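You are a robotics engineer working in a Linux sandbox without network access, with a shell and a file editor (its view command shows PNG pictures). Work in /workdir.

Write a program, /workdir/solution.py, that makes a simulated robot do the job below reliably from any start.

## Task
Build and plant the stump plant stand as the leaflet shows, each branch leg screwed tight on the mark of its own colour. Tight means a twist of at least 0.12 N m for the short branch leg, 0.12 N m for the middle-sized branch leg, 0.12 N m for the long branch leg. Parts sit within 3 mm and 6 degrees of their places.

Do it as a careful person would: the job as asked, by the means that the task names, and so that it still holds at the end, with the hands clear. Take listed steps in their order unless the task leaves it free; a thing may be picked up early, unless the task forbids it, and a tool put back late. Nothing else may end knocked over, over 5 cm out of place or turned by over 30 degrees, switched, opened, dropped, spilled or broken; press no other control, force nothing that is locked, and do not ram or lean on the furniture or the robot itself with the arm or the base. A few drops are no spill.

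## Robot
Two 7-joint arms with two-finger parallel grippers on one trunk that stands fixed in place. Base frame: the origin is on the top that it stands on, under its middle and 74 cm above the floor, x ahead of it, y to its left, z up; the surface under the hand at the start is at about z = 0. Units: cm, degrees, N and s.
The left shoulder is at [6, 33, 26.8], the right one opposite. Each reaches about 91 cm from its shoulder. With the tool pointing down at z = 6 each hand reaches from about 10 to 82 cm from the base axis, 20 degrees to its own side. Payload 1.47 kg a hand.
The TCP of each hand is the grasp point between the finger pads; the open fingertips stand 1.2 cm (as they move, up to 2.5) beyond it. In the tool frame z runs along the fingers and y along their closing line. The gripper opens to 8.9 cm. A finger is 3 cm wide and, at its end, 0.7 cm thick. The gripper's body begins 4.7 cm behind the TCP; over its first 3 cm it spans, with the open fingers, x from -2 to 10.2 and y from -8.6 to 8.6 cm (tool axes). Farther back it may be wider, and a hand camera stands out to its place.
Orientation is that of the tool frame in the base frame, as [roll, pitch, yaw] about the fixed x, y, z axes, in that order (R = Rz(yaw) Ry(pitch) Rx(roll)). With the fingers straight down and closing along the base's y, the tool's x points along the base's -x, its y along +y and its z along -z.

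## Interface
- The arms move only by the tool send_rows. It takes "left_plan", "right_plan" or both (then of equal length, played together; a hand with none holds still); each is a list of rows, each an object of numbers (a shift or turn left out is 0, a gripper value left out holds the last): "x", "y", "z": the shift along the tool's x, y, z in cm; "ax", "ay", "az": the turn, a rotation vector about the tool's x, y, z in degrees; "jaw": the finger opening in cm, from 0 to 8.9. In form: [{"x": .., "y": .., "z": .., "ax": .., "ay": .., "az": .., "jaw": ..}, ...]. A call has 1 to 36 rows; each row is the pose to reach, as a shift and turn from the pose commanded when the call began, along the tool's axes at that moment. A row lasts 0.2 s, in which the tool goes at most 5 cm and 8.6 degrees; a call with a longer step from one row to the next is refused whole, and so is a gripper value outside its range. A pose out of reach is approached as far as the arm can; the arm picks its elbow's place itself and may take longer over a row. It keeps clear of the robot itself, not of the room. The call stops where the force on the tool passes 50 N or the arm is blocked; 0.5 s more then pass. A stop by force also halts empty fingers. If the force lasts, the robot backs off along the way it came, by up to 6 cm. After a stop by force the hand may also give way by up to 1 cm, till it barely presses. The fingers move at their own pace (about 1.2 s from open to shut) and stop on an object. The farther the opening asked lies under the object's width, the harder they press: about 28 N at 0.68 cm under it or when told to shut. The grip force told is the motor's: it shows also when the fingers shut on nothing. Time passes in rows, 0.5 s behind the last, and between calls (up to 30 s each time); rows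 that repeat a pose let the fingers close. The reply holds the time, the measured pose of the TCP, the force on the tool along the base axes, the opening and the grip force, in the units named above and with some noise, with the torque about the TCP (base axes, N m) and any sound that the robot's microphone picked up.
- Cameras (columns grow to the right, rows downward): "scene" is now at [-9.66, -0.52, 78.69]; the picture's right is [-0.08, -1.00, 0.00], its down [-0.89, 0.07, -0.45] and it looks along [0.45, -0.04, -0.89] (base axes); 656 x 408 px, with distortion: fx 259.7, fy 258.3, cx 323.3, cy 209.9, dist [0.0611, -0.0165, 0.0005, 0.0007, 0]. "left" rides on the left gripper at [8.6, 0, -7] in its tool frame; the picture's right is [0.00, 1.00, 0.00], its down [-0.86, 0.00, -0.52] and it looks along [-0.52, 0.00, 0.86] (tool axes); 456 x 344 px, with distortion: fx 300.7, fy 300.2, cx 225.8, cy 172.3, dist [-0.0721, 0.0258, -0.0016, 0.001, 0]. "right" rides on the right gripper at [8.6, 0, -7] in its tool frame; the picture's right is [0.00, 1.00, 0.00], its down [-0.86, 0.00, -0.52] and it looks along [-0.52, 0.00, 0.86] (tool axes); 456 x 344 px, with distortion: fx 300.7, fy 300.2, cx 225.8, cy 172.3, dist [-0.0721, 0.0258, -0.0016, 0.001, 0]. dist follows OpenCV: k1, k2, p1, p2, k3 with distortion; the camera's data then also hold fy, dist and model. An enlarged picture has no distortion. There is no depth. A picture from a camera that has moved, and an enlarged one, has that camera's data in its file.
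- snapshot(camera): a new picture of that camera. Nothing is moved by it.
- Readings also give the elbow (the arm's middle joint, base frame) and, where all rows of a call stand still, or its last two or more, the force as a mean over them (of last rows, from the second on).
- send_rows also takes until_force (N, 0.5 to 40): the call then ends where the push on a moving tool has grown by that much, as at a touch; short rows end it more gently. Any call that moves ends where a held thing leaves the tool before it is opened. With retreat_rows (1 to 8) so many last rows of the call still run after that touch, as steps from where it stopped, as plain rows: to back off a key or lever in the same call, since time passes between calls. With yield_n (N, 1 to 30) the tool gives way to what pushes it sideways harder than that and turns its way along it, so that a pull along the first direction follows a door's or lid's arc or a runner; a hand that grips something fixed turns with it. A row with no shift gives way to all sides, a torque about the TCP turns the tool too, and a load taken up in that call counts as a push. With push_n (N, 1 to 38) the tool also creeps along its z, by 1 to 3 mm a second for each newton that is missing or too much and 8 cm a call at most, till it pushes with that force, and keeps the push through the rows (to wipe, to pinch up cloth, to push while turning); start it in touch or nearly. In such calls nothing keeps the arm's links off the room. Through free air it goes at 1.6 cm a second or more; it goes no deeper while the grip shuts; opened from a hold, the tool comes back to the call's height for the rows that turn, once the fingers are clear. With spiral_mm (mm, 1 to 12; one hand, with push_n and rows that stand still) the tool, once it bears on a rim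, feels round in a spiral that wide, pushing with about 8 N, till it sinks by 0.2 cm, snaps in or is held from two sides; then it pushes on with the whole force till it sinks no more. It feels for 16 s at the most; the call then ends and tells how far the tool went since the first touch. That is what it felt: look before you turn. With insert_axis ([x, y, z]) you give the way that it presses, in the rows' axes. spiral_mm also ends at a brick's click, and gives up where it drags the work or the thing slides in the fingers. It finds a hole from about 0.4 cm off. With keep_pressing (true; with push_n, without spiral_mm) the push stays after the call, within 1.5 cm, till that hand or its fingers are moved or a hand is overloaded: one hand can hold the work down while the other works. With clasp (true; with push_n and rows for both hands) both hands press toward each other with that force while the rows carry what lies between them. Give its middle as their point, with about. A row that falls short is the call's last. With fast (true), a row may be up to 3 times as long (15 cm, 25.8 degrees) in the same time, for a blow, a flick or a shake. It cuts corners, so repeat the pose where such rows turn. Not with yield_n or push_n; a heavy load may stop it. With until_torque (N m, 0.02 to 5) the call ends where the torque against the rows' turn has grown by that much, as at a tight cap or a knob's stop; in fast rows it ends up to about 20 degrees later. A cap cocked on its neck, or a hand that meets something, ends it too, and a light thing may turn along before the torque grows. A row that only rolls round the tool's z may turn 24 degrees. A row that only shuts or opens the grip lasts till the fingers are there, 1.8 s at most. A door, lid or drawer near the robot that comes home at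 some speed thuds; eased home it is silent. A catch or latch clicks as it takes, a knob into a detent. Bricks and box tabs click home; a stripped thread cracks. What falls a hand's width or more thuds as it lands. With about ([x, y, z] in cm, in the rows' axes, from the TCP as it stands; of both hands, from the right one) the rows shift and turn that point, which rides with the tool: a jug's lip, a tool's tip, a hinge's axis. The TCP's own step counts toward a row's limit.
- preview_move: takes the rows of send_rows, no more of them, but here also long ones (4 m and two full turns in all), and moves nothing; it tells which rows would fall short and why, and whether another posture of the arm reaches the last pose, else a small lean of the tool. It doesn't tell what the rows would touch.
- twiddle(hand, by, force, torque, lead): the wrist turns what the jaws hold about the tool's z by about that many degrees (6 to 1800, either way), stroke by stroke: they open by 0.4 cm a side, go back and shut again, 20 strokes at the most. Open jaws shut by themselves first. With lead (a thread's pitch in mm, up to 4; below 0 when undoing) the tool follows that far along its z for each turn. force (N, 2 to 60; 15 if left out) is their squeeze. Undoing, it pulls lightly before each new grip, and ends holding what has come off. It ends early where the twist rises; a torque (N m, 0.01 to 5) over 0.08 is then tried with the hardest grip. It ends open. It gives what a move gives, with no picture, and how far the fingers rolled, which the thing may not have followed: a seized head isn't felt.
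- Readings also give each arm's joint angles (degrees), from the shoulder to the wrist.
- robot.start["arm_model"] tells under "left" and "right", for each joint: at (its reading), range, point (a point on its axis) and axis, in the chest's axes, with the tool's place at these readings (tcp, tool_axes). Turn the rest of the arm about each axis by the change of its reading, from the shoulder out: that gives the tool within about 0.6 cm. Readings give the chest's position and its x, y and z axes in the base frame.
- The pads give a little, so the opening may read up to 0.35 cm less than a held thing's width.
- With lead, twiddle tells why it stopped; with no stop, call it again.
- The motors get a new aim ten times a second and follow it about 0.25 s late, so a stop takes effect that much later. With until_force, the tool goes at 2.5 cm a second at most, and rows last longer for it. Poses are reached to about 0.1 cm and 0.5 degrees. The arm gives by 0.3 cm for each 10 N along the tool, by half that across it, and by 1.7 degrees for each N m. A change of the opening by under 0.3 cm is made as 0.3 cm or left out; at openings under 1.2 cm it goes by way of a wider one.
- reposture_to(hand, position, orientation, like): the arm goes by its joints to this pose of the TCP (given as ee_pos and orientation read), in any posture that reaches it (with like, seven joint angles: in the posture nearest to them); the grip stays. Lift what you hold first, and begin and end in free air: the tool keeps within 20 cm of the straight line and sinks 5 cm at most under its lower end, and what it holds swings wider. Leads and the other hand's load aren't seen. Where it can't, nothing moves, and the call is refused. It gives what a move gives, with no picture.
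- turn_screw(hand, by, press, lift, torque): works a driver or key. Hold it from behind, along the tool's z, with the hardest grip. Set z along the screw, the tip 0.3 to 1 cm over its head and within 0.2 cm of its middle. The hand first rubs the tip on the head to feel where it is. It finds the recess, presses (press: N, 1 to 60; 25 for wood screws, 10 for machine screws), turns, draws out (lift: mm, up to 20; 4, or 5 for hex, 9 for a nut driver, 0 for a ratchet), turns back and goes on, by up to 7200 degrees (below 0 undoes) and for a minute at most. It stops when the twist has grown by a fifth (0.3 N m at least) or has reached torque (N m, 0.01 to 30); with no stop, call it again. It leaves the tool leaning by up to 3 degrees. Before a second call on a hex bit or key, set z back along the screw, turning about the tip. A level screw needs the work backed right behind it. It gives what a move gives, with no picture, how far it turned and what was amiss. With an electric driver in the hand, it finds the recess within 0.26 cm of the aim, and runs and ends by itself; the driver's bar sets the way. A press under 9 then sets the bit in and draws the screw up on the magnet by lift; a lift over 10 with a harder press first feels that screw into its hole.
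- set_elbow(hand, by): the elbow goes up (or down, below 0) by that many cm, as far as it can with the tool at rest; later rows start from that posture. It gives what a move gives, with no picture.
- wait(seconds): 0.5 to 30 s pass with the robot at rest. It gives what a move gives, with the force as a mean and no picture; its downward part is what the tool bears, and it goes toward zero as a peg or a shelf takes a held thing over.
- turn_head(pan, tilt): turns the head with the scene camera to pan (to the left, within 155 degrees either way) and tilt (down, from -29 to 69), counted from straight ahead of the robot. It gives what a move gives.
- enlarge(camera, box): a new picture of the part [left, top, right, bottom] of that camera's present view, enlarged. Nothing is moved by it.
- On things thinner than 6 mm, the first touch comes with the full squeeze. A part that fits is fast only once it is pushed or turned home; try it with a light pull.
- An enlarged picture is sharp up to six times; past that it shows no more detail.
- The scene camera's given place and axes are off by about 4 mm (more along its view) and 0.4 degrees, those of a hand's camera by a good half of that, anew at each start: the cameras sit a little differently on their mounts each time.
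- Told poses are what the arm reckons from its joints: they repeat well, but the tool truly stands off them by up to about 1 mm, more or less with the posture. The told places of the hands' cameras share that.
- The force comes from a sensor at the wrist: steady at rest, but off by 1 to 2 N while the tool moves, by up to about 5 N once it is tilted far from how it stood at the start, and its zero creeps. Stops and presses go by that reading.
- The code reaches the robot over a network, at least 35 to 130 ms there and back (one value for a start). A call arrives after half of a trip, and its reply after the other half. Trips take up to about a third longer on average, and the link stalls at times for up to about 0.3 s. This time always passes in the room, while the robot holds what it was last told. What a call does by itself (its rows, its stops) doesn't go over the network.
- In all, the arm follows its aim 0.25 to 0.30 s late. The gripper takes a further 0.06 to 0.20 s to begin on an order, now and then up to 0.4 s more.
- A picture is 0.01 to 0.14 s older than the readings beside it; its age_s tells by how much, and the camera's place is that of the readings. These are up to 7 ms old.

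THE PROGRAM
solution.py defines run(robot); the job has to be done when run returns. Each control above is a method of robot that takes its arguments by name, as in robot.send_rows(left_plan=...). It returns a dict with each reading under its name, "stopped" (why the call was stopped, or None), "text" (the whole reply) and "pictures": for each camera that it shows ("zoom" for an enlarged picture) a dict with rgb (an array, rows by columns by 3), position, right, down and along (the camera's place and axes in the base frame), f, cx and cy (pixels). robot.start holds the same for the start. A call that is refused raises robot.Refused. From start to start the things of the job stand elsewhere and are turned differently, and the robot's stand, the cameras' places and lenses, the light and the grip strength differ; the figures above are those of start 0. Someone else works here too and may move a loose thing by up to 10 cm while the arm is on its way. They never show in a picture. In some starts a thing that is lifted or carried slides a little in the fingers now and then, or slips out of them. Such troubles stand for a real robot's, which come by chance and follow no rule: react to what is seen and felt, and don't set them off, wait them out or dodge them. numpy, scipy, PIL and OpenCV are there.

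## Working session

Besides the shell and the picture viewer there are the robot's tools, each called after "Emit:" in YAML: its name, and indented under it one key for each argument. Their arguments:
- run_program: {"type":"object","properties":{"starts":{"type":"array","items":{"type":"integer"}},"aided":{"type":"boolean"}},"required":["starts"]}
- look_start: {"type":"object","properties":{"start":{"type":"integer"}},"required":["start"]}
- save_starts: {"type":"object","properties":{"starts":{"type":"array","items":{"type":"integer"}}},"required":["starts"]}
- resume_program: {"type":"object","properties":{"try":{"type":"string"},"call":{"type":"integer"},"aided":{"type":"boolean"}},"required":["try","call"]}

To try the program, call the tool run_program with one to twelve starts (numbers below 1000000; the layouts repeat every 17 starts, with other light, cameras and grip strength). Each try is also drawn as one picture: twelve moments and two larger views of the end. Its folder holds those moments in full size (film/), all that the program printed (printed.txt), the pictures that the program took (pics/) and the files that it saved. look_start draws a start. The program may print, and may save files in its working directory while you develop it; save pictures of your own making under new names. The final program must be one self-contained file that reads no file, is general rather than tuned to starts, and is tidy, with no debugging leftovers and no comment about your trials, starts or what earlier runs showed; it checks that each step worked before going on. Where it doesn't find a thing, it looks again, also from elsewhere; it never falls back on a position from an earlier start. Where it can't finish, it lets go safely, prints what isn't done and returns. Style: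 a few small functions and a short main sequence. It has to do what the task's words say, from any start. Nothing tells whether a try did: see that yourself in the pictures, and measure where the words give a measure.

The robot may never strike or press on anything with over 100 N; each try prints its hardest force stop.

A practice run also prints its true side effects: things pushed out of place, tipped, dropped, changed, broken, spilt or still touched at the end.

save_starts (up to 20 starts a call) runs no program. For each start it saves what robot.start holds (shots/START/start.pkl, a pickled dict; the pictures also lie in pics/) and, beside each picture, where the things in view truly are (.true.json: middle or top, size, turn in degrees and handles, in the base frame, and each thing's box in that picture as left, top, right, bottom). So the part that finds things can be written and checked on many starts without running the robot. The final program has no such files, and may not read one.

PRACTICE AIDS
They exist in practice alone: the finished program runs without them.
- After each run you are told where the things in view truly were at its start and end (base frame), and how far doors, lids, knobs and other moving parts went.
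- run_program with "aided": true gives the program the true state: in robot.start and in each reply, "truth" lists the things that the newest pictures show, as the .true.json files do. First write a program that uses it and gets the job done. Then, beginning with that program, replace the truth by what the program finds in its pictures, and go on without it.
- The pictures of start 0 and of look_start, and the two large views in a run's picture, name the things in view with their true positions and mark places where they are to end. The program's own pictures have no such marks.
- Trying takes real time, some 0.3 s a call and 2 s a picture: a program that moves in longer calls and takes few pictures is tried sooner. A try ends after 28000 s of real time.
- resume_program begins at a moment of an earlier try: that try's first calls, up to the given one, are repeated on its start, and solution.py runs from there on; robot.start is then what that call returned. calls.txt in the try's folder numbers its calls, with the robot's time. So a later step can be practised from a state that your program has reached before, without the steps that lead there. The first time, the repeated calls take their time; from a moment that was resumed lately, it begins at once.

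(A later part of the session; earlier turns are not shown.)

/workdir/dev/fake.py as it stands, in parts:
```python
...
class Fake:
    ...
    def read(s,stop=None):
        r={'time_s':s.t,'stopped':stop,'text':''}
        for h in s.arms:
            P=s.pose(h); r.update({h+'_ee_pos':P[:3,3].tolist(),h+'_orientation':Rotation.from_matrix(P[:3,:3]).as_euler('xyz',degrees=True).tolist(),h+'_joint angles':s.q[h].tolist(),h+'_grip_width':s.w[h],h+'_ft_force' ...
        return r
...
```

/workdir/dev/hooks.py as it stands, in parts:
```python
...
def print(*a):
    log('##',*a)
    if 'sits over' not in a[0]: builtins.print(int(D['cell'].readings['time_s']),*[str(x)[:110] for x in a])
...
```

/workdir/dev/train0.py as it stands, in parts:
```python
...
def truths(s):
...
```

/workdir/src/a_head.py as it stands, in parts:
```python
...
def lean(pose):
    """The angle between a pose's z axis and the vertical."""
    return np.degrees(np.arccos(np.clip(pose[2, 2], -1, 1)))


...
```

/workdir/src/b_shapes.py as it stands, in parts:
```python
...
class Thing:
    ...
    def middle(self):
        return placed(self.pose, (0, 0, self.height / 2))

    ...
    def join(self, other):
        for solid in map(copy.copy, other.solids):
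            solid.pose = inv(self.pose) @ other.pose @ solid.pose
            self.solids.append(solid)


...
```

```bash
cd /workdir && cat src/g_task.py
```

```text
# ---------------------------------------------------------------- looking for things

def cheapest(plans):
    return min(filter(None, plans), key=lambda plan: plan.cost + 1.5 * plan.hand.parked, default=None)


def take_in(scene, picture):
    scene.review(picture)
    scene.discover(picture)
    scene.tick_off(picture)


def survey(cell):
    """Look over the whole table with the head, the arms out of the way."""
    for hand in cell.hands:
        hand.park()
    cell.scene.doubt_everything()
    picture = cell.close_overview()
    if cell.scene.stump:
        locate_stand(cell.scene, picture, 3)
    take_in(cell.scene, picture)


def peer(cell):
    """Look with a hand at the part of the table that is most worth a look; False once all has been seen."""
    scene = cell.scene
    if not len(scene.unseen):
        return False
    crowd = np.median([thing.middle() for thing in scene.things() + scene.furniture[:1]], 0)
    nearby = (norm(scene.unseen[:, None] - scene.unseen, axis=2) < 9).sum(1)
    under = np.min([norm(scene.unseen - hand.arm.base, axis=1) for hand in cell.hands] + [norm(scene.unseen, axis=1)], 0)
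    spot = scene.unseen[np.argmax(np.sqrt(nearby) - norm(scene.unseen - crowd, axis=1) / 7 - 9 * (under < 8))]
    scene.unseen = scene.unseen[norm(scene.unseen - spot, axis=1) > 5]
    plan = cheapest(hand.plan_view(spot, 42, range(0, 360, 30), (-25, 0, 20)) for hand in cell.hands)
    if plan and plan.cost < 50:
        plan.hand.travel(plan)
        take_in(scene, plan.hand.look())
    return True


def search(cell, found):
    """Look further and further, and then all over again, until found() holds."""
    for again in (True, False):
        while not found() and peer(cell):
            pass
        if found():
            return True
        if again:
            survey(cell)
    return False


def get_bearings(cell):
    for hand in cell.hands:
        hand.move(lifted(hand.pose, max(0, 40 - hand.pose[2, 3])))
    for hand in cell.hands:
        hand.park()
    cell.scene.furnish([cell.overview(pan) for pan in (50, -60, -8)])
    survey(cell)
    for _ in range(4):
        if any(cell.scene.count(kind) < STOCK[kind] for kind in STOCK):
            peer(cell)
    if not search(cell, lambda: cell.scene.stump):
        raise Setback('the stump is nowhere to be seen')


def locate_stand(scene, picture, reach=1.5, others=()):
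    """Bring the stand's pose up to date from a picture; tells whether it shows there."""
    stand = scene.stand()
    if match(stand, picture, 0.3)[0] < CERTAIN or reach > 1.5:
        stand = best_match([turned(stand, angle) for angle in (-8, 0, 8)], picture, reach)[1]
    found = fit(stand, others, [picture], (0.3, 0.3, 0, 0, 0, 3), reach=0.5)
    if found.share > 0.5:
        scene.stump.pose = found.pose
    return found.share > 0.5


def calibrate(hand):
    """Find how the camera sits on the hand, from views of the stand from several sides."""
    scene, pictures = hand.scene, []
    top = max(part.middle()[2] for part in [scene.stump, *scene.mounted.values()])
    for turn, distance in zip(range(0, 360, 90), (32, 22, 28, 22)):
        yaws = heading(hand.pose[:, 0]) * 0 + turn + np.arange(-30, 31, 15)
        plan = hand.plan_view(placed(scene.stump.pose, (0, 0, top / 2 + 3)), distance + top / 2, yaws, (-15, 0))
        if plan and plan.cost < 50:
            hand.travel(plan)
            pictures.append(hand.look())
            take_in(scene, pictures[-1])
            if not locate_stand(scene, pictures[-1], 3):
                raise Setback('the stand is not where it was')
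    if len(pictures) > 1:
        found = fit(scene.stand(), [], pictures, (1, 1, 0, 0, 0, 3, 0.2, 0.2, 0.3, 0.2, 0.2, 0.2), reach=0.8)
        if found.share < 0.5:
            raise Setback('the views of the stand disagree')
        scene.stump.pose, hand.mount = found.pose, hand.mount @ found.mount
    hand.calibrated = True


# ---------------------------------------------------------------- picking up and setting down

# How a kind is held: the height of the grip on its axis, how far the fingertips reach past that, and its width there.
Grip = namedtuple('Grip', 'height depth width')
GRIPS = {'short leg': Grip(2, 1, 2.2), 'middle leg': Grip(3.6, 1, 2.2), 'long leg': Grip(6, 1, 2.2),
         'slice': Grip(1.1, 0.7, 5.8), 'saucer': Grip(1.1, 0.6, 5.1),
         'orange pot': Grip(3.5, 1.1, 4.75), 'blue pot': Grip(3.5, 1.1, 4.75), 'yellow pot': Grip(3.5, 1.1, 4.75),
         'rosette': Grip(4.5, 0.6, 3), 'barrel cactus': Grip(4.8, 0.7, 3.2), 'column cactus': Grip(5.6, 1, 2.1)}
PLAY = 1.5
TILTS = (0, -20, 20, -35, 35, -50, 50)
AROUND = range(0, 360, 15)


def grasp_pose(thing, yaw, tilt):
    """The tool's pose for holding a thing, with the fingers' corners clear of what it rests on."""
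    grip, tip = GRIPS[thing.kind], fingertip(GRIPS[thing.kind].width)
    point = placed(thing.pose, (0, 0, grip.height))
    pose = hand_pose(point, yaw, tilt) @ frame((-np.clip(tilt / 35, -1, 1) * 0.9, 0, grip.depth - tip))
    corners = placed(pose, [(-1.55, 0, tip), (1.55, 0, tip)])
    return lifted(pose, max(0, thing.points()[:, 2].min() + 0.3 - corners[:, 2].min()))


def grasp_yaws(thing):
    if lying(thing):
        return heading(thing.pose[:, 2]) + np.array([0, 180])
    return heading(thing.pose[:, 0]) + np.array([0, 180]) if thing.kind == 'slice' else AROUND


def from_above(pose, back=0, height=7):
    """The way down to a pose, from a hover that stands back so that the camera sees ahead of the fingers."""
    ahead = pose[:3, 0] * (1, 1, 0)
    return [frame(-back * ahead / norm(ahead)) @ lifted(pose, height), lifted(pose, height / 2), pose]


def plan_grasp(hand, thing, yaws, tilts):
    grasps = list(itertools.product(yaws, tilts))
    approaches = [from_above(grasp_pose(thing, yaw, tilt)) for yaw, tilt in grasps]
    return hand.plan(np.array(approaches), [abs(tilt) / 20 for _, tilt in grasps], GRIPS[thing.kind].width + PLAY,
                     hand.scene.things(but=thing), least=0.15 - 0.15 * min(thing.setbacks, 3))


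def plan_placing(hand, held, goals, costs=0):
    """A plan that brings a thing, held like this, down on one of the goals."""
    approaches = [from_above(goal @ inv(held.pose), back=3) for goal in goals]
    return hand.plan(np.array(approaches), costs, GRIPS[held.kind].width + PLAY, hand.scene.things())


def spins(kind, goal):
    return [goal @ spin(angle) for angle in ((0, 180) if kind == 'slice' else AROUND)]


def free_spots(scene, near):
    """Bare spots of the table, well inside its edge, those near a pose and with the most room first."""
    spots = placed(scene.table, np.mgrid[-100:100:4, -100:100:4, :1].reshape(3, -1).T)
    spots = spots[scene.inland(spots) > 10]
    room = gaps(np.c_[spots + (0, 0, 2), np.full(len(spots), 8)][:, None], scene.things() + scene.furniture) + 8
    room = np.minimum(room, norm(spots[:, None] - scene.unseen, axis=2).min(1, initial=99) + 3)
    order = np.argsort(norm(spots - near[:3, 3], axis=1) - 5 * room)
    return spots[order[room[order] > 6]]


def plan_setting_down(hand, held, near, takers):
    """A plan that stands a held thing on a bare spot from which one of the takers can lift it straight up."""
    spots = free_spots(hand.scene, near)
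    handy = np.zeros(len(spots), bool)
    for taker in takers:
        handy |= np.abs(norm(spots - taker.arm.base, axis=1) - 47) < 20
    spots = spots[handy]
    for first in range(0, min(len(spots), 48), 8):
        goals = [frame(spot, (0, 0, yaw)) for spot in spots[first:first + 8] for yaw in range(0, 360, 30)]
        plan = plan_placing(hand, held, goals, np.arange(len(goals)) // 12 / 4)
        if plan:
            return plan
    return None


def examine(hand, thing):
    """Look closely at a loose thing and its neighbours; raises if it is not there as expected."""
    scene, picture = hand.scene, hand.look()
    if thing.points()[:, 2].min() < 5.5:
        again = recognise(thing.kind, picture, picture.project(thing.middle()))
        if again.trust > track(thing, picture, 1.5).trust + 0.03:
            thing.pose, thing.trust = again.pose, again.trust
        scene.settle(thing, picture)
    take_in(scene, picture)
    slack = (0.3, 0.3, 0, 0, 0, 4 * (lying(thing) or thing.kind in YAWS))
    found = fit(thing, scene.things(but=thing), [picture], slack)
    if thing not in scene.loose or found.share < 0.5 or match(thing.at(found.pose), picture, 0.1)[0] < LIKELY:
        scene.loose = [other for other in scene.loose if other is not thing]
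        scene.discover(picture)
        raise Changed(f'the {thing.kind} is not where it was')
    thing.pose = found.pose


def pick_up(thing, plan):
    hand, grip = plan.hand, GRIPS[thing.kind]
    hand.travel(plan)
    examine(hand, thing)
    work = plan.poses[-1]
    tilt, yaw = np.degrees(np.arcsin(-work[2, 0])), heading(work[:, 0])
    yaws = [other for other in grasp_yaws(thing) if abs((other - yaw + 180) % 360 - 180) < 25]
    plan = yaws and plan_grasp(hand, thing, yaws, [tilt])
    if not plan or apart(plan.poses[0], hand.pose) > 3 or np.abs(plan.joints - hand.joints).max() > 40:
        raise Changed(f'the {thing.kind} needs another grasp')
    hand.move(plan.poses[0], jaw=grip.width + PLAY)
    hand.grip(grip.width + PLAY)
    if hand.move(plan.poses[-1], 0.5, until_force=5):
        raise Setback(f'the fingers met something on the way to the {thing.kind}')
    hand.centre(plan.poses[-1])
    held = inv(hand.pose) @ thing.pose
    hand.grip(0)
    if abs(hand.width - grip.width) > 0.5:
        raise Setback(f'the fingers missed the {thing.kind}')
    hand.scene.loose.remove(thing)
    hand.held = thing.at(frame((0, -placed(held, (0, 0, grip.height))[1], 0)) @ held)
    hand.move(lifted(hand.pose, 7), 2.5)


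def check_load(hand, picture):
    """Bring the pose of the held thing up to date, as it may have slid in the fingers."""
    found = fit(hand.held.at(hand.pose @ hand.held.pose), [], [picture], (0.04, 0.02, 0.5, 0, 2, 0), hand.pose, 0.6)
    if found.share > 0.4:
        hand.held.pose = inv(hand.pose) @ found.pose


def level(hand, goal):
    """The tool's pose, turned no further than needed, that has the held thing upright on a goal."""
    now = hand.pose @ hand.held.pose
    angle = heading((inv(goal) @ now)[:, 0])
    return goal @ spin(180 * round(angle / 180) if hand.held.kind == 'slice' else angle) @ inv(hand.held.pose)


def touch_down(hand, work, above):
    """Lower the held thing until it bears; gives its height over where it belongs."""
    hand.move(lifted(work, max(above + 1, hand.pose[2, 3] - work[2, 3] - 2)))
    if not hand.move(lifted(work, above), 0.4, until_force=4):
        hand.centre(lifted(work, above))
        hand.move(lifted(work, -0.7), 0.12, until_force=2.5)
    return hand.pose[2, 3] - work[2, 3]


def set_down(hand, takers):
    """Stand the held thing on a bare spot of the table."""
    plan = plan_setting_down(hand, hand.held, hand.pose, takers)
    if not plan:
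        raise Setback(f'there is no room to put the {hand.held.kind} down')
    goal = plan.poses[-1] @ hand.held.pose
    hand.travel(plan)
    check_load(hand, hand.look())
    if touch_down(hand, level(hand, goal), 0.7) > 0.8:
        raise Setback(f'the {hand.held.kind} met something on the way down')
    release(hand)


def release(hand):
    """Open the fingers and draw them up and away; gives the thing that is left standing."""
    thing = hand.held.at(hand.pose @ hand.held.pose)
    thing.trust = CERTAIN
    if thing.pose[2, 3] < 1:
        thing.pose = frame((*thing.pose[:2, 3], 0), (0, 0, heading(thing.pose[:, 0])))
    hand.scene.loose.append(thing)
    hand.let_go()
    hand.move(lifted(hand.pose, 7), 2.5)
    return thing


def plan_relay(cell, thing, takers):
    """A grasp by either hand after which the thing can be stood where one of the takers can lift it."""
    plans = [plan_grasp(hand, thing, yaws, [tilt]) for hand in cell.hands for tilt in TILTS
             for yaws in (np.reshape(grasp_yaws(thing), (2, 1)) if lying(thing) else [grasp_yaws(thing)])]
    best = None
    for plan in sorted(filter(None, plans), key=lambda plan: plan.cost):
        held = thing.at(inv(plan.poses[-1]) @ thing.pose)
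        tips = placed(inv(held.pose), [(x, 0, fingertip(GRIPS[thing.kind].width)) for x in (-1.55, 1.55)])
        if held.pose[2, 2] < -0.35 and tips[:, 2].min() > 0.15 and not (best and plan.cost + 1 > best.cost):
            onward = plan_setting_down(plan.hand, held, thing.pose, takers)
            if onward:
                best = cheapest([best, plan._replace(cost=plan.cost + onward.cost / 2 + 2 * held.pose[2, 2] + 2)])
    return best


def fetch(cell, kind, goal):
    """Get a thing of this kind into a hand that can put it on its goal, and give that hand."""
    scene, model = cell.scene, Thing(kind, np.eye(4))
    held = model.at(inv(grasp_pose(model, 0, 0)))
    for _ in range(8):
        if not search(cell, lambda: any(thing.kind == kind for thing in scene.loose)):
            raise Setback(f'the {kind} is nowhere to be seen')
        takers = [hand for hand in cell.hands if plan_placing(hand, held, spins(kind, scene.stump.pose @ goal))]
        if not takers:
            raise Setback(f'neither hand can bring the {kind} to its place')
        thing, plan, direct = choose(cell, kind, takers)
        try:
            if direct and not plan.hand.calibrated:
                calibrate(plan.hand)
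                continue
            pick_up(thing, plan)
        except Changed:
            continue
        except Setback:
            thing.setbacks += 1
            raise
        if direct:
            return plan.hand
        set_down(plan.hand, takers)
    raise Setback(f'the {kind} keeps getting away')


def choose(cell, kind, takers):
    """What to lift next, how, and whether it can go straight to the stand or has to be stood elsewhere first."""
    things = sorted((thing for thing in cell.scene.loose if thing.kind == kind),
                    key=lambda thing: (thing.setbacks, thing.trust < CERTAIN, -thing.pose[2, 3] // 5))
    for thing in things:
        plan = lean(thing.pose) < 30 and cheapest(plan_grasp(hand, thing, grasp_yaws(thing), [0]) for hand in takers)
        if plan:
            return thing, plan, True
    neighbours = [other for other in cell.scene.loose
                  if other.kind in GRIPS and other not in things and apart(other.pose, things[0].pose) < 12]
    for thing in things + sorted(neighbours, key=lambda other: apart(other.pose, things[0].pose)):
        plan = plan_relay(cell, thing, takers)
        if plan:
            return thing, plan, False
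    things[0].setbacks += 1
    raise Setback(f'no hand can get at the {kind}')


# ---------------------------------------------------------------- building

COLUMNS = {'red': ('short leg', 'slice', 'saucer', 'orange pot', 'rosette'),
           'yellow': ('middle leg', 'slice', 'saucer', 'blue pot', 'barrel cactus'),
           'blue': ('long leg', 'slice', 'saucer', 'yellow pot', 'column cactus')}
# For each layer, how high its part hangs when it misses its seat, and how high it may stay once it has found it.
MISSED, SEATED = (0.8, 1.05, 0.4, 1.05, 3.55), (0.6, 0.45, 0.2, 0.5, 0.6)
TIGHT = 0.2


def seat_of(mark, layer):
    """Where a layer's part belongs over a mark, in the stump's frame; slices lie along the stump's rim."""
    leg = Thing(COLUMNS[mark][0], np.eye(4)).height - 1.05
    return STUDS[mark] @ frame((0, 0, sum((leg, 1.6, 0.55, 0.55)[:layer])), (0, 0, 90))


def feel_for_seat(hand, work, layer):
    """Rub the held part round in a widening spiral under a light push until it sinks; tells whether it did."""
    for first in range(1, 40, 3):
        if hand.pose[2, 3] - work[2, 3] < SEATED[layer]:
            return True
        turn = np.arange(first, first + 3) ** 0.5 * 3.4
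        shifts = placed(inv(hand.pose), placed(work, np.c_[np.cos(turn), np.sin(turn), 0 * turn] * turn[:, None] / 55))
        hand.send([{'x': x, 'y': y} for x, y, _ in shifts.tolist()], push_n=3)
    return False


def mount(hand, mark, layer):
    """Put the held part on its seat, let go, and check by eye that it sits there."""
    scene, kind, seat = hand.scene, hand.held.kind, seat_of(mark, layer)
    plan = plan_placing(hand, hand.held, spins(kind, scene.stump.pose @ seat))
    if not plan:
        raise Setback(f'there is no way down to the place of the {kind}')
    hand.travel(plan)
    picture = hand.look()
    check_load(hand, picture)
    if not locate_stand(scene, picture, others=[hand.held.at(hand.pose @ hand.held.pose)]):
        raise Setback('the stand is not where it was')
    work = level(hand, scene.stump.pose @ seat)
    height = touch_down(hand, work, min(MISSED[layer], 1.05) + 0.3)
    if height > SEATED[layer] and (layer > 2 or height > MISSED[layer] + 0.4 or not feel_for_seat(hand, work, layer)):
        hand.move(lifted(work, 7), 2.5)
        raise Changed(f'the {kind} did not find its seat')
    hand.send([{}] * 3, push_n=3)
    part = release(hand)
    check_seat(hand, part, mark, layer)


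def check_seat(hand, part, mark, layer):
    scene, seat, picture = hand.scene, seat_of(mark, layer), hand.look()
    locate_stand(scene, picture, others=[part])
    goal = scene.stump.pose @ seat
    expected = part.at(lifted(goal, 0.4 * (layer == 0)))
    score, pose = match(expected, picture, 0.8)
    found = fit(part.at(pose), [scene.stand()], [picture], (0.3, 0.3, 0, 0, 0, 4 * (part.kind == 'slice')))
    part.pose, off = found.pose, twist(inv(goal) @ found.pose)
    if score < LIKELY or found.share < 0.4:
        scene.loose.remove(part)
        raise Setback(f'the {part.kind} did not stay in its place')
    if layer and (norm(off[:2]) > 0.22 or abs(off[5]) > 4):
        raise Changed(f'the {part.kind} sits {10 * norm(off[:2]):.1f} mm and {abs(off[5]):.0f} degrees off')
    scene.loose.remove(part)
    scene.mounted[mark, layer] = part.at(seat)


def roll(hand, angle, **options):
    count = int(abs(angle) / 23) + 1
    return hand.send([{'az': angle * k / count} for k in range(1, count + 1)], **options)


def wrist_room(hand, things):
    """How far the wrist can roll back and on from where it is."""
    angles = np.arange(-340, 341, 5)
    joints = hand.joints + np.outer(angles * hand.arm.mirror, np.eye(7)[6])
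    gap = hand.clearance(joints, GRIPS['long leg'].width + PLAY, things, working=True)
    blocked = angles[(gap < min(0.5, gap[angles == 0][0] - 0.05)) | (np.abs(joints[:, 6]) > hand.arm.high[6] - 2)]
    return float(blocked[blocked < 0].max(initial=-345) + 5), float(blocked[blocked > 0].min(initial=345) - 5)


def twist_felt(hand):
    hand.send([{}] * 3)
    return hand.reading('ft_torque')[2]


def tighten(cell, mark):
    """Screw a seated leg down, stroke by stroke, until the wrist feels that it is tight."""
    scene, leg = cell.scene, cell.scene.mounted[mark, 0]
    rest = scene.stump.at(scene.stump.pose)
    for part in scene.mounted.values():
        rest.join(part.at(rest.pose @ part.pose)) if part is not leg else None
    things, grip = scene.loose + [rest], GRIPS[leg.kind]
    approaches = [from_above(grasp_pose(leg.at(lifted(rest.pose @ leg.pose, 0.3)), yaw, 0)) for yaw in AROUND]
    plan = cheapest(hand.plan(np.array(approaches), 0, grip.width + PLAY, things) for hand in cell.hands if hand.calibrated)
    if not plan:
        raise Setback(f'no hand can get at the {leg.kind} to turn it')
    hand = plan.hand
    hand.travel(plan)
    if not locate_stand(scene, hand.look()):
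        raise Setback('the stand is not where it was')
    work = scene.stump.pose @ inv(rest.pose) @ plan.poses[-1]
    hand.move(lifted(work, 7), jaw=grip.width + PLAY)
    if hand.move(work, 0.5, until_force=5):
        raise Setback(f'the fingers met something on the way to the {leg.kind}')
    turned_by = 0
    while turned_by < 2400:
        back, on = wrist_room(hand, things)
        roll(hand, back)
        hand.centre(hand_pose(work[:3, 3], heading(hand.pose[:, 0])))
        zero, start = twist_felt(hand), hand.joints[6]
        hand.grip(0)
        if abs(hand.width - grip.width) > 0.5 or on - back < 40:
            break
        if roll(hand, on - back - 10, until_torque=0.1):
            for _ in range(12):
                if twist_felt(hand) - zero > TIGHT:
                    hand.let_go()
                    hand.move(lifted(hand.pose, 7), 2.5)
                    return
                if abs(hand.joints[6] - start) < on - back:
                    roll(hand, 3)
        turned_by += max(abs(hand.joints[6] - start), 40)
        hand.let_go()
    del scene.mounted[mark, 0]
    raise Setback(f'the {leg.kind} did not take to its thread')


def next_job(scene, tight):
    """The first thing still to do, in the leaflet's order, as a mark, a layer and whether it is to be screwed tight."""
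    for layer, mark in itertools.product(range(5), COLUMNS):
        if (mark, layer) not in scene.mounted:
            return mark, layer, False
        if mark not in tight:
            return mark, layer, True
    return None


def recover(cell):
    """Free the hands gently, draw back and look at everything again."""
    for hand in cell.hands:
        if not hand.parked:
            if not hand.held:
                hand.let_go()
            hand.move(lifted(hand.pose, np.clip(30 - hand.pose[2, 3], 0, 7)), 1.5)
            if hand.held:
                set_down(hand, cell.hands)
    survey(cell)


def build(cell):
    tight, setbacks, shaken = set(), 0, False
    while (job := next_job(cell.scene, tight)) and setbacks < 25:
        mark, layer, to_tighten = job
        kind = COLUMNS[mark][layer]
        try:
            if shaken:
                recover(cell)
                shaken = False
            elif to_tighten:
                tighten(cell, mark)
                tight.add(mark)
            else:
                holding = [hand for hand in cell.hands if hand.held]
                mount(holding[0] if holding else fetch(cell, kind, seat_of(mark, layer)), mark, layer)
                print(f'The {kind} sits over the {mark} mark.')
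        except Setback as setback:
            print(f'Setback: {setback}.')
            setbacks, shaken = setbacks + 1, not isinstance(setback, Changed)
    return job


def run(robot):
    cell = Cell(robot)
    get_bearings(cell)
    job = build(cell)
    for hand in cell.hands:
        hand.park()
    print('Not done:', job) if job else print('Done.')
```

```bash
cd /workdir && cat dev/fake.py dev/hooks.py dev/lib.py dev/build.sh dev/colfit.py; tail -c 500 src/c_colours.py
```

```text
exec(open('/workdir/dev/lib.py').read())
import io
def rgb_of(c):
    b,rg,bg=[m for n,m,_ in COLOURS if n==c][{'grey':-1,'wood':-1,'table':0}.get(c,0)]; g=b-(rg+bg)/3
    return ((np.exp([g+rg,g,g+bg])-.1)*(105,115,92)).clip(0,255)
class Fake:
    class Refused(Exception): pass
    def __init__(s,n,seed=0):
        st,o,things=truths(n); L=pickle.load(open('/workdir/data/leaf.pkl','rb'))[n]; s.T,s.half=L[1:]; s.leaf=Thing('leaflet',L[0]); s.rng=np.random.default_rng(seed)
        s.things=[t for t in things if t.kind!='leaflet']; s.arms={h:Arm(st,h) for h in('left','right')}; s.q={h:np.array(st[h+'_joint angles'],float) for h in s.arms}
        if seed:
            s.things=[t for t in s.things if t.kind in('stump','strip','long leg')]
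            s.things=[t.at(frame(t.pose[:3,3])@spin(s.rng.uniform(0,360))) if t.kind=='stump' else t for t in s.things]
        for k in STOCK:
            while sum(t.kind==k for t in s.things)<STOCK[k]:
                p=np.r_[s.rng.uniform((3,-70),(85,30)),0]; t=resting(Thing(k,np.eye(4)),p,90 if 'leg' in k else 0,s.rng.uniform(0,360)); pts=np.pad(t.points()[::5],((0,0),(0,1)))[None]
                if (s.half-np.abs(placed(inv(s.T),p)[:2])).min()>4 and gaps(pts,s.things+[s.leaf,Thing('post',np.eye(4))])[0]>2.5 and placed(inv(s.leaf.pose),p)[1]<-10 and min(norm(p-a.base) for a in s.arms.values())>11.5 and 12<norm(p-[x for x in s.things if x.kind=='stump'][0].middle())<45: s.things.append(t)
        s.w={h:8.9 for h in s.arms}; s.held={h:None for h in s.arms}; s.t=0; s.turn={}; s.tz={h:0 for h in s.arms}; s.head=o['wide'][0]; s.pan=-10; s.hits=[]
        s.cam={h:inv(s.pose(h))@Picture(st['pictures'][h]).pose for h in s.arms}; s.start=dict(st); s.start.update(s.read()); s.st=st
    def pose(s,h): return s.arms[h].poses(s.q[h][None])[0]
    def read(s,stop=None):
        r={'time_s':s.t,'stopped':stop,'text':''}
        for h in s.arms:
            P=s.pose(h); r.update({h+'_ee_pos':P[:3,3].tolist(),h+'_orientation':Rotation.from_matrix(P[:3,:3]).as_euler('xyz',degrees=True).tolist(),h+'_joint angles':s.q[h].tolist(),h+'_grip_width':s.w[h],h+'_ft_force':[0,0,0],h+'_ft_torque':[0,0,s.tz[h]]})
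        return r
    def turn_head(s,pan,tilt): s.pan=pan; s.t+=1; return s.read()
    def wait(s,seconds): s.t+=seconds; return s.read()
    def enlarge(s,camera,box):
        if camera=='scene': base=s.head; C=Picture(base).pose; C=frame(C[:3,3])@spin(s.pan+10)@frame(-C[:3,3])@C
        else: base=s.st['pictures'][camera]; C=s.pose(camera)@s.cam[camera]
        H,W=base['rgb'].shape[:2]; z=W/(box[2]-box[0])
        d=dict(rgb=np.zeros((H,W,3),np.uint8),position=C[:3,3],right=C[:3,0],down=C[:3,1],along=C[:3,2],f=base['f']*z,cx=(base['cx']-box[0])*z,cy=(base['cy']-box[1])*z); P=Picture(d)
        ths=[t for t in s.things+[s.leaf] if placed(inv(C),t.middle())[2]>3]; b,c=draw(ths,P) if ths else (np.zeros((H,W),int),['table'])
        im=np.array([rgb_of(x if x not in('rough','room') else 'bark')*(.8+.2*((i*7)%3)) for i,x in enumerate(c)])[b]
        g=P.at_height(np.mgrid[:W,:H].T.astype(float),0); out=(np.abs(placed(inv(s.T),g)[...,:2])>s.half).any(2); im[out&(b==0)]=rgb_of('bark')
        d['rgb']=(im+s.rng.normal(0,1.5,im.shape)).clip(1,255).astype(np.uint8); return dict(s.read(),pictures={'zoom':d})
    def put(s,h,q):
        s.q[h]=q
        if s.held[h]: t,rel=s.held[h]; t.pose=s.pose(h)@rel
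        B=s.arms[h].balls(q[None],s.w[h]); P=s.pose(h)
        g=gaps(B[:,7:],[t for t in s.things+[s.leaf] if not(s.held[h] and t is s.held[h][0]) and apart(t.pose@frame((0,0,GRIPS[t.kind].height if t.kind in GRIPS else 0)),P)>2.6])[0]
        if g<-.05: s.hits.append((round(s.t),round(g,2)))
    def reposture_to(s,hand,position,orientation,like):
        for q in np.linspace(s.q[hand],like,8)[1:]: s.put(hand,q)
        s.t+=2.2; return s.read()
    def send_rows(s,left_plan=None,right_plan=None,until_force=None,until_torque=None,push_n=None):
        h='left' if left_plan else 'right'; rows=left_plan or right_plan; P0=s.pose(h); s.t+=.6; assert len(rows)<=36; last=np.zeros(6)
        for r in rows:
            v=np.array([r.get(k,0) for k in ROW]); assert norm(v[:3]-last[:3])<=5 and norm(v[3:]-last[3:])<=(24 if set(r)=={'az'} else 8.6); s.t+=.2; d=v-last; last=v
            P=P0@frame(v[:3],v[3:]); q,ok=s.arms[h].postures(P[None],s.q[h][None])
            if set(r)=={'az'}: q=s.q[h][None]+np.eye(7)[6]*d[5]*s.arms[h].mirror; ok=[abs(q[0,6])<179]
            if not ok[0]: return s.read('out of reach')
            s.put(h,q[0])
            if s.held[h]:
                t=s.held[h][0]
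                if 'leg' in t.kind and 4.5<t.pose[2,3]<5.7 and set(r)=={'az'}:
                    s.turn[t.kind]=s.turn.get(t.kind,0)+d[5]
                    if s.turn[t.kind]>1430:
                        s.tz[h]+=.08; t.pose[2,3]=5; s.held[h]=(t,inv(s.pose(h))@t.pose)
                        if until_torque: return s.read('as asked')
                st=[x for x in s.things if x.kind=='stump'][0]; floor=0
                for m in COLUMNS:
                    if t.kind in COLUMNS[m] and apart(st.pose@STUDS[m],t.pose)<1: l=COLUMNS[m].index(t.kind); floor=seat_of(m,l)[2,3]+.4*(l==0)
                z=t.points()[:,2].min()
                if until_force and z<floor: s.put(h,s.arms[h].postures(lifted(P,floor-z)[None],q)[0][0]); return s.read('as asked')
            if 'jaw' in r:
                s.w[h]=r['jaw']; s.held[h]=None; s.tz[h]=0; s.t+=.6*(len(rows)==1)
                for t in s.things:
                    if t.kind in GRIPS and r['jaw']<GRIPS[t.kind].width:
                        g=placed(inv(P)@t.pose,(0,0,GRIPS[t.kind].height))
                        if abs(g[0])<1.6 and abs(g[1])<1 and 0<g[2]<fingertip(GRIPS[t.kind].width): t.pose=P@frame((0,-g[1],0))@inv(P)@t.pose; s.held[h]=(t,inv(P)@t.pose); s.w[h]=GRIPS[t.kind].width
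        return s.read()
if __name__=='__main__':
    base=dict(globals())
    for a in sys.argv[1:]:
        n,_,seed=a.partition(':'); os.makedirs(f'/tmp/fake/{a}',exist_ok=True); os.chdir('/workdir'); R=Fake(int(n),int(seed or 0)); os.chdir(f'/tmp/fake/{a}')
        G={}; exec(compile(open('/workdir/solution.py').read(),'solution.py','exec'),G); sys.stdout.write(f'== {a}\n'); G['run'](R); print('hits',R.hits[:8],flush=True)


# ==== dev hooks
import sys, time, pickle, traceback, builtins, os
np.set_printoptions(suppress=True, linewidth=200)
NAMES={'stump foot':'stump','log slice':'slice','pot saucer':'saucer','orange thumb pot':'orange pot','blue thumb pot':'blue pot','yellow thumb pot':'yellow pot','rosette succulent':'rosette','barrel cactus':'barrel cactus','column cactus':'column cactus','short branch leg':'short leg','middle-sized branch leg':'middle leg','long branch leg':'long leg','plant stand leaflet':'leaflet','peg strip':'strip'}
D={'cell':None,'n':0,'t0':time.time(),'depth':0,'looks':[]}
def log(*a):
    c=D['cell']; D['f'].write('%6.1f %s%s\n'%(c.readings['time_s'] if c else 0,' '*D['depth'],' '.join(str(np.round(x,2).tolist()) if isinstance(x,(np.ndarray,float)) else str(x) for x in a)))
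def print(*a):
    log('##',*a)
    if 'sits over' not in a[0]: builtins.print(int(D['cell'].readings['time_s']),*[str(x)[:110] for x in a])
def versus(thing):
    c=[t for t in D['cell'].readings.get('truth') or [] if NAMES.get(t['name'])==thing.kind]
    if not c: return ''
    t=min(c,key=lambda t:norm(np.array(t['centre'])-thing.middle())); d=thing.middle()-t['centre']
    if thing.kind=='stump': d[2]=0
    yaw=heading(thing.pose[:,2 if lying(thing) else 0])
    return 'err %s lean %.0f/%s'%(d.round(2).tolist(),lean(thing.pose),t['tilt'])+(' dyaw %.1f'%((yaw-t['yaw']+90)%180-90) if lying(thing) or thing.kind in YAWS else '')
def wrap(owner,name,before=None,after=None):
    f=getattr(owner,name) if owner else globals()[name]
    def g(*a,**k):
        if before: log(name,*before(*a,**k))
        D['depth']+=1
        try: r=f(*a,**k)
        finally: D['depth']-=1
        if after: log(name,'->',*after(r,*a,**k))
        return r
    if owner: setattr(owner,name,g)
    else: globals()[name]=g
_init=Cell.__init__
def _i(self,robot): _init(self,robot); D['cell']=self
Cell.__init__=_i
_call=Cell.call
def _c(self,control,**k):
    D['n']+=1
    try: r=_call(self,control,**k)
    except self.robot.Refused as e: log('REFUSED',control,str(e)[:150]); raise
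    s=r.get('stopped')
    if s and 'asked' not in s: log('STOP call',D['n'],control,s[:160])
    for l in r['text'].split('\n'):
        if 'sound' in l.lower() or 'heard' in l.lower(): log('SOUND',l[:100])
    for h in ('left','right'):
        F=np.array(r.get(h+'_ft_force',[0,0,0]))
        if norm(F)>9: log('FORCE call',D['n'],control,h,F,np.array(r[h+'_ft_torque']))
    return r
Cell.call=_c
_dev=Cell.develop
def _d(self,camera,data,mount=np.eye(4)):
    p=_dev(self,camera,data,mount); k=len(D['looks'])
    rec={'k':k,'call':D['n'],'camera':camera,'data':dict(data,rgb=cv2.imencode('.jpg',data['rgb'],[1,95,cv2.IMWRITE_JPEG_SAMPLING_FACTOR,cv2.IMWRITE_JPEG_SAMPLING_FACTOR_444])[1]),'mount':mount,'readings':{a:b for a,b in self.readings.items() if a not in('pictures','text')},
         'loose':[(t.kind,t.pose.copy(),t.trust) for t in self.scene.loose],'stump':self.scene.stump and self.scene.stump.pose.copy(),'mounted':{a:(b.kind,b.pose) for a,b in self.scene.mounted.items()},
         'furniture':[(t.kind,t.pose) for t in self.scene.furniture],'table':(self.scene.table,self.scene.half),'held':[h.held and (h.held.kind,h.held.pose.copy()) for h in self.hands],'by':sys._getframe(2).f_code.co_name,'ref':self.table_colours.get(camera)}
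    D['looks'].append(k); pickle.dump(rec,D['lf']); D['lf'].flush(); log('look',k,camera,'call',D['n']); return p
Cell.develop=_d
def inv_(cell): return [' | '.join('%s %.2f %s%s'%(t.kind,t.trust,t.middle()[:2].round().astype(int).tolist(),' L%.0f'%lean(t.pose) if lean(t.pose)>5 else '') for t in cell.scene.loose),'missing',[k for k in STOCK if cell.scene.count(k)<STOCK[k]]]
wrap(None,'survey',None,lambda r,c:inv_(c))
wrap(None,'peer',None,lambda r,c:inv_(c)[1:])
wrap(None,'calibrate',lambda h:[h.side],lambda r,h:[twist(h.mount),versus(h.scene.stump)])
wrap(None,'locate_stand',None,lambda r,s,*a,**k:[r,twist(s.stump.pose)[[0,1,5]],versus(s.stump)])
wrap(None,'examine',None,lambda r,h,t:[t.kind,t.trust,t.middle(),versus(t)])
wrap(None,'pick_up',lambda t,p:[t.kind,p.hand.side,'cost',p.cost,'tilt %.0f'%np.degrees(np.arcsin(-p.poses[-1][2,0])),p.joints.round()],lambda r,t,p:['w',p.hand.width,'held',twist(p.hand.held.pose)[:3]])
_cl=check_load
def check_load(h,p):
    a=h.held.pose.copy(); _cl(h,p); d=h.held.pose@inv(a); log('load moved',h.held.middle()-h.held.at(a).middle(),twist(d)[3:],'w',h.width,versus(h.held.at(h.pose@h.held.pose)))
wrap(None,'touch_down',None,lambda r,h,w,a:[r,'off',h.pose[:2,3]-w[:2,3],h.reading('ft_force')])
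wrap(None,'feel_for_seat',None,lambda r,h,w,l:[r,h.pose[:3,3]-w[:3,3],h.reading('ft_force')])
wrap(None,'set_down',lambda h,t:[h.side],lambda r,h,t:[h.scene.loose[-1].middle()])
wrap(None,'mount',lambda h,m,l:[h.side,m,l])
_cs=check_seat
def check_seat(h,part,m,l):
    try: _cs(h,part,m,l)
    finally: log('seat off',twist(inv(h.scene.stump.pose@seat_of(m,l))@part.pose)[[0,1,5]],versus(part))
wrap(None,'tighten',lambda c,m:[m])
wrap(None,'wrist_room',None,lambda r,*a:[r])
wrap(None,'twist_felt',None,lambda r,h:[float(r),'q7',float(h.joints[6]),h.reading('ft_force')])
wrap(Hand,'route',None,lambda r,h,g:[h.side,len(r)-2,'vias'])
_run=run
def run(robot):
    D['f']=open('log.txt','w',buffering=1); D['lf']=open('looks.pkl','wb'); pickle.dump({k:v for k,v in robot.start.items()},D['lf'])
    try: _run(robot)
    except Exception:
        log(traceback.format_exc()); builtins.print(traceback.format_exc()[-600:])
    builtins.print('real %.0f cpu %.0f'%(time.time()-D['t0'],time.process_time()))
import pickle,sys,time,glob,os
for _n in sorted(glob.glob('/workdir/src/*.py')): exec(compile(open(_n).read(),_n,'exec'))
np.set_printoptions(suppress=True,linewidth=160)
_s=open('/workdir/dev/train0.py').read(); exec(_s[_s.index('NAMES='):_s.index('if __name__')])
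def mosaic(ims,n,path='/tmp/m.png',w=None):
    h0,w0=ims[0].shape[:2]; w=w or w0; ims=[cv2.resize(i,(w,int(h0*w/w0)),interpolation=cv2.INTER_AREA if w<w0 else cv2.INTER_CUBIC) for i in ims]
    while len(ims)%n: ims.append(ims[0]*0)
    cv2.imwrite(path,np.vstack([np.hstack(ims[i:i+n]) for i in range(0,len(ims),n)])[...,::-1])
def overlay(P,things,rgb=None):
    im=(P.rgb if rgb is None else rgb).astype(np.uint8).copy(); im[P.open==0]//=2
    if things:
        b,c=draw(things,P); e=cv2.morphologyEx(b,cv2.MORPH_GRADIENT,np.ones((2,2)))>0; im[e]=(im[e]+np.array([255,0,255]))//2
    return im
def prep(st,p,r,ref=None,mount=np.eye(4)):
    P=Picture(p,mount)
    for side in('left','right'): P.hide(Arm(st,side).balls(np.array([r[side+'_joint angles']]),8.9)[0]+(0,0,0,1))
    P.hide(POLE_BALLS)
    for so in SHAPES['post']: P.open[P.area(Thing('post',np.eye(4),[so]).points())]=0
    if ref is None:
        g=np.mgrid[10:46:1,-25:26:1].reshape(2,-1).T; px=P.project(np.c_[g,0*g[:,0]]); ok=P.read(P.open,px)>0; px=px[ok].astype(int); ref=np.median(P.rgb[px[:,1],px[:,0]],0)
    P.sort_colours(ref); return P,ref
PAL={'table':(90,130,100),'grey':(255,255,255),'wood':(230,180,110),'bark':(100,60,30),'black':(0,0,0),'yellow':(255,255,0),'red':(255,0,0),'blue':(0,80,255),'purple':(170,60,220),'teal':(0,200,200),'green':(0,230,0)}
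def paint(P):
    im=sum(P.odds[k][...,None]*np.array(v) for k,v in PAL.items()); return (im+(1-sum(P.odds.values()))[...,None]*np.array([255,0,255])).astype(np.uint8)
#!/bin/bash
# usage: build.sh [dev]
cd /workdir; cat src/*.py > solution.py
[ "$1" = dev ] && cat dev/hooks.py >> solution.py
python3 -m py_compile solution.py && wc -l solution.py
import pickle,numpy as np,sys
MERGE={'plank':'wood','steel':'grey','paper':'grey','grit':'grey','ochre':'gold','brass':'gold'}; S={}; rng=np.random.default_rng(0)
for f in sys.argv[1:]:
    for k,v in pickle.load(open(f,'rb')).items():
        if k!='floor' and len(v): S.setdefault(MERGE.get(k,k),[]).append(v[rng.permutation(len(v))[:(3000 if k=='paper' else 40000 if k=='table' else 10000)]])
OUT={'stain':'table','shade':'table','gold':'yellow','navy':'blue','orange':'red'}
K={'table':1,'stain':1,'blue':2,'grey':3,'gold':2,'navy':2,'orange':2,'white':2,'wood':2,'bark':2}
out='\n# The mean tone of each colour, in one or more shades, and the factors that whiten its spread.\nCOLOURS = [\n'
FLOOR=np.diag([.12,.018,.02])**2
v=np.vstack(S['table']); S['stain']=[v[(v[:,1]>0.025)&(v[:,1]<.2)&(v[:,0]>-.25)&(v[:,2]<.04)]]; S['shade']=[v[(v[:,0]<-.25)&(v[:,1]<.05)]]; print(len(v),len(S['stain'][0]),len(S['shade'][0]))
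for k in sorted(S,key=lambda k:OUT.get(k,k)):
    v=np.vstack(S[k]).astype(float); n=K.get(k,1); order=np.argsort(v[:,0]); parts=np.array_split(order,n)
    ms=[np.median(v[p],0) for p in parts]; Cs=[np.diag((1.48*np.median(np.abs(v[p]-m),0))**2)+FLOOR for p,m in zip(parts,ms)]
    for i in range(30):
        d=np.array([np.einsum('ij,jk,ik->i',v-m,np.linalg.inv(C),v-m) for m,C in zip(ms,Cs)])
        p=np.array([(1+dd/9)**-6/np.sqrt(np.linalg.det(C)) for dd,C in zip(d,Cs)]); r=p/(p.sum(0)+(.3 if k=='table' else 2))
        for j in range(n):
            w=r[j]*12/(9+d[j]); ms[j]=w@v/w.sum(); Cs[j]=((v-ms[j]).T*w)@(v-ms[j])/r[j].sum()+FLOOR*.6
    for m,C,rr in zip(ms,Cs,r):
        W=np.linalg.cholesky(np.linalg.inv(C))
        out+="    ('%s', (%s), (%s)),\n"%(OUT.get(k,k),', '.join('%.2f'%x for x in m),', '.join('%.1f'%x for x in W[np.tril_indices(3)]))
out=out.replace('-0.00','0.00').replace('-0.0,','0.0,')+']\n'; print(out); open('src/c_colours.py','w').write(out)
ble', (-0.40, -0.03, 0.00), (5.8, -7.4, 38.2, -10.3, 5.9, 40.6)),
    ('teal', (-0.42, -0.31, 0.02), (5.3, -2.3, 9.5, -26.7, 2.3, 19.4)),
    ('wood', (-0.15, 0.31, -0.24), (4.4, -7.5, 32.2, 1.9, 11.3, 23.7)),
    ('wood', (0.18, 0.27, -0.21), (5.7, 18.7, 32.6, 0.9, 15.4, 15.2)),
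    ('yellow', (0.16, 0.20, -0.84), (5.3, 14.9, 34.9, -1.3, 1.3, 5.8)),
    ('yellow', (-0.73, 0.31, -1.00), (4.3, 5.7, 28.9, -1.2, 3.0, 3.5)),
    ('yellow', (-0.24, 0.19, -0.49), (2.9, -9.9, 23.1, -3.7, 5.9, 4.4)),
]
```

View /workdir/start0/pics/000_scene.png

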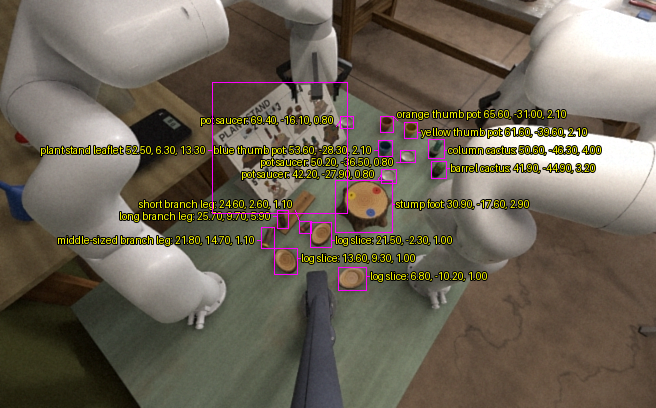

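```bash
cd /workdir && ls runs | tail -5; ls runs/018_start5; python3 - <<'E'
exec(open('dev/lib.py').read())
for n in range(17):
    st,o,things=truths(n)
    print(n,' | '.join('%s %s%s'%(t.kind.replace(' cactus',''),t.middle()[:2].round().astype(int).tolist(),' L%.0f'%lean(t.pose) if lean(t.pose)>5 else '') for t in things if 'leg' in t.kind or lean(t.pose)>5 or t.kind in('stump','strip')))
E
```

```text
016_start15
016_start16
016_start9
017_start15
018_start5
calls.txt
film
film.png
log.txt
pics
pics.pkl
printed.txt
solution.py
0 stump [31, -18] | short leg [25, 3] L90 | middle leg [22, 15] L90 | long leg [26, 10] | strip [30, 6]
1 stump [35, -17] | short leg [40, 4] L90 | middle leg [38, 16] L90 | long leg [31, 14] | strip [35, 10]
2 stump [28, -27] | short leg [37, -7] L90 | middle leg [13, 10] L90 | long leg [25, 8] | strip [29, 3]
3 stump [37, -23] | short leg [40, 4] L90 | middle leg [35, 20] L90 | long leg [31, 14] | strip [35, 10]
4 stump [44, -2] | short leg [16, 11] L90 | middle leg [44, 10] L90 | long leg [24, 14] | strip [30, 14]
5 stump [27, -12] | short leg [33, 27] L90 | middle leg [21, 14] L90 | long leg [46, 24] | strip [46, 18]
6 stump [26, -36] | short leg [27, -16] L90 | middle leg [39, -5] L90 | long leg [47, -7] | strip [47, -13]
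7 stump [28, -21] | short leg [41, -11] L90 | middle leg [37, 0] L90 | long leg [23, 17] | strip [27, 12]
8 stump [38, 4] | short leg [57, -12] L90 | middle leg [21, -19] L90 | long leg [61, -17] | strip [55, -17]
9 stump [36, -21] | short leg [12, 2] L90 | middle leg [18, 9] L90 | long leg [33, 6] | strip [37, 1]
10 stump [40, -7] | short leg [17, 2] L90 | middle leg [30, 15] L90 | long leg [24, 18] | strip [30, 18]
11 stump [22, -18] | short leg [44, -8] L90 | middle leg [38, -29] L90 | long leg [42, 11] | strip [42, 5]
12 stump [44, 5] | short leg [46, 19] L90 | middle leg [10, 13] L90 | long leg [18, 17] | strip [24, 15]
13 stump [42, -8] | short leg [39, 11] L90 | middle leg [23, -4] L90 | long leg [20, 17] | strip [26, 16]
14 stump [32, -23] | short leg [34, 20] L90 | middle leg [17, 3] L90 | long leg [31, 14] | strip [35, 10]
15 stump [27, -34] | short leg [26, -8] L90 | middle leg [45, 1] L90 | long leg [47, -7] | strip [47, -13]
16 stump [28, -30] | short leg [21, 12] L90 | middle leg [10, 8] L90 | long leg [16, 1] | strip [22, -1]
```

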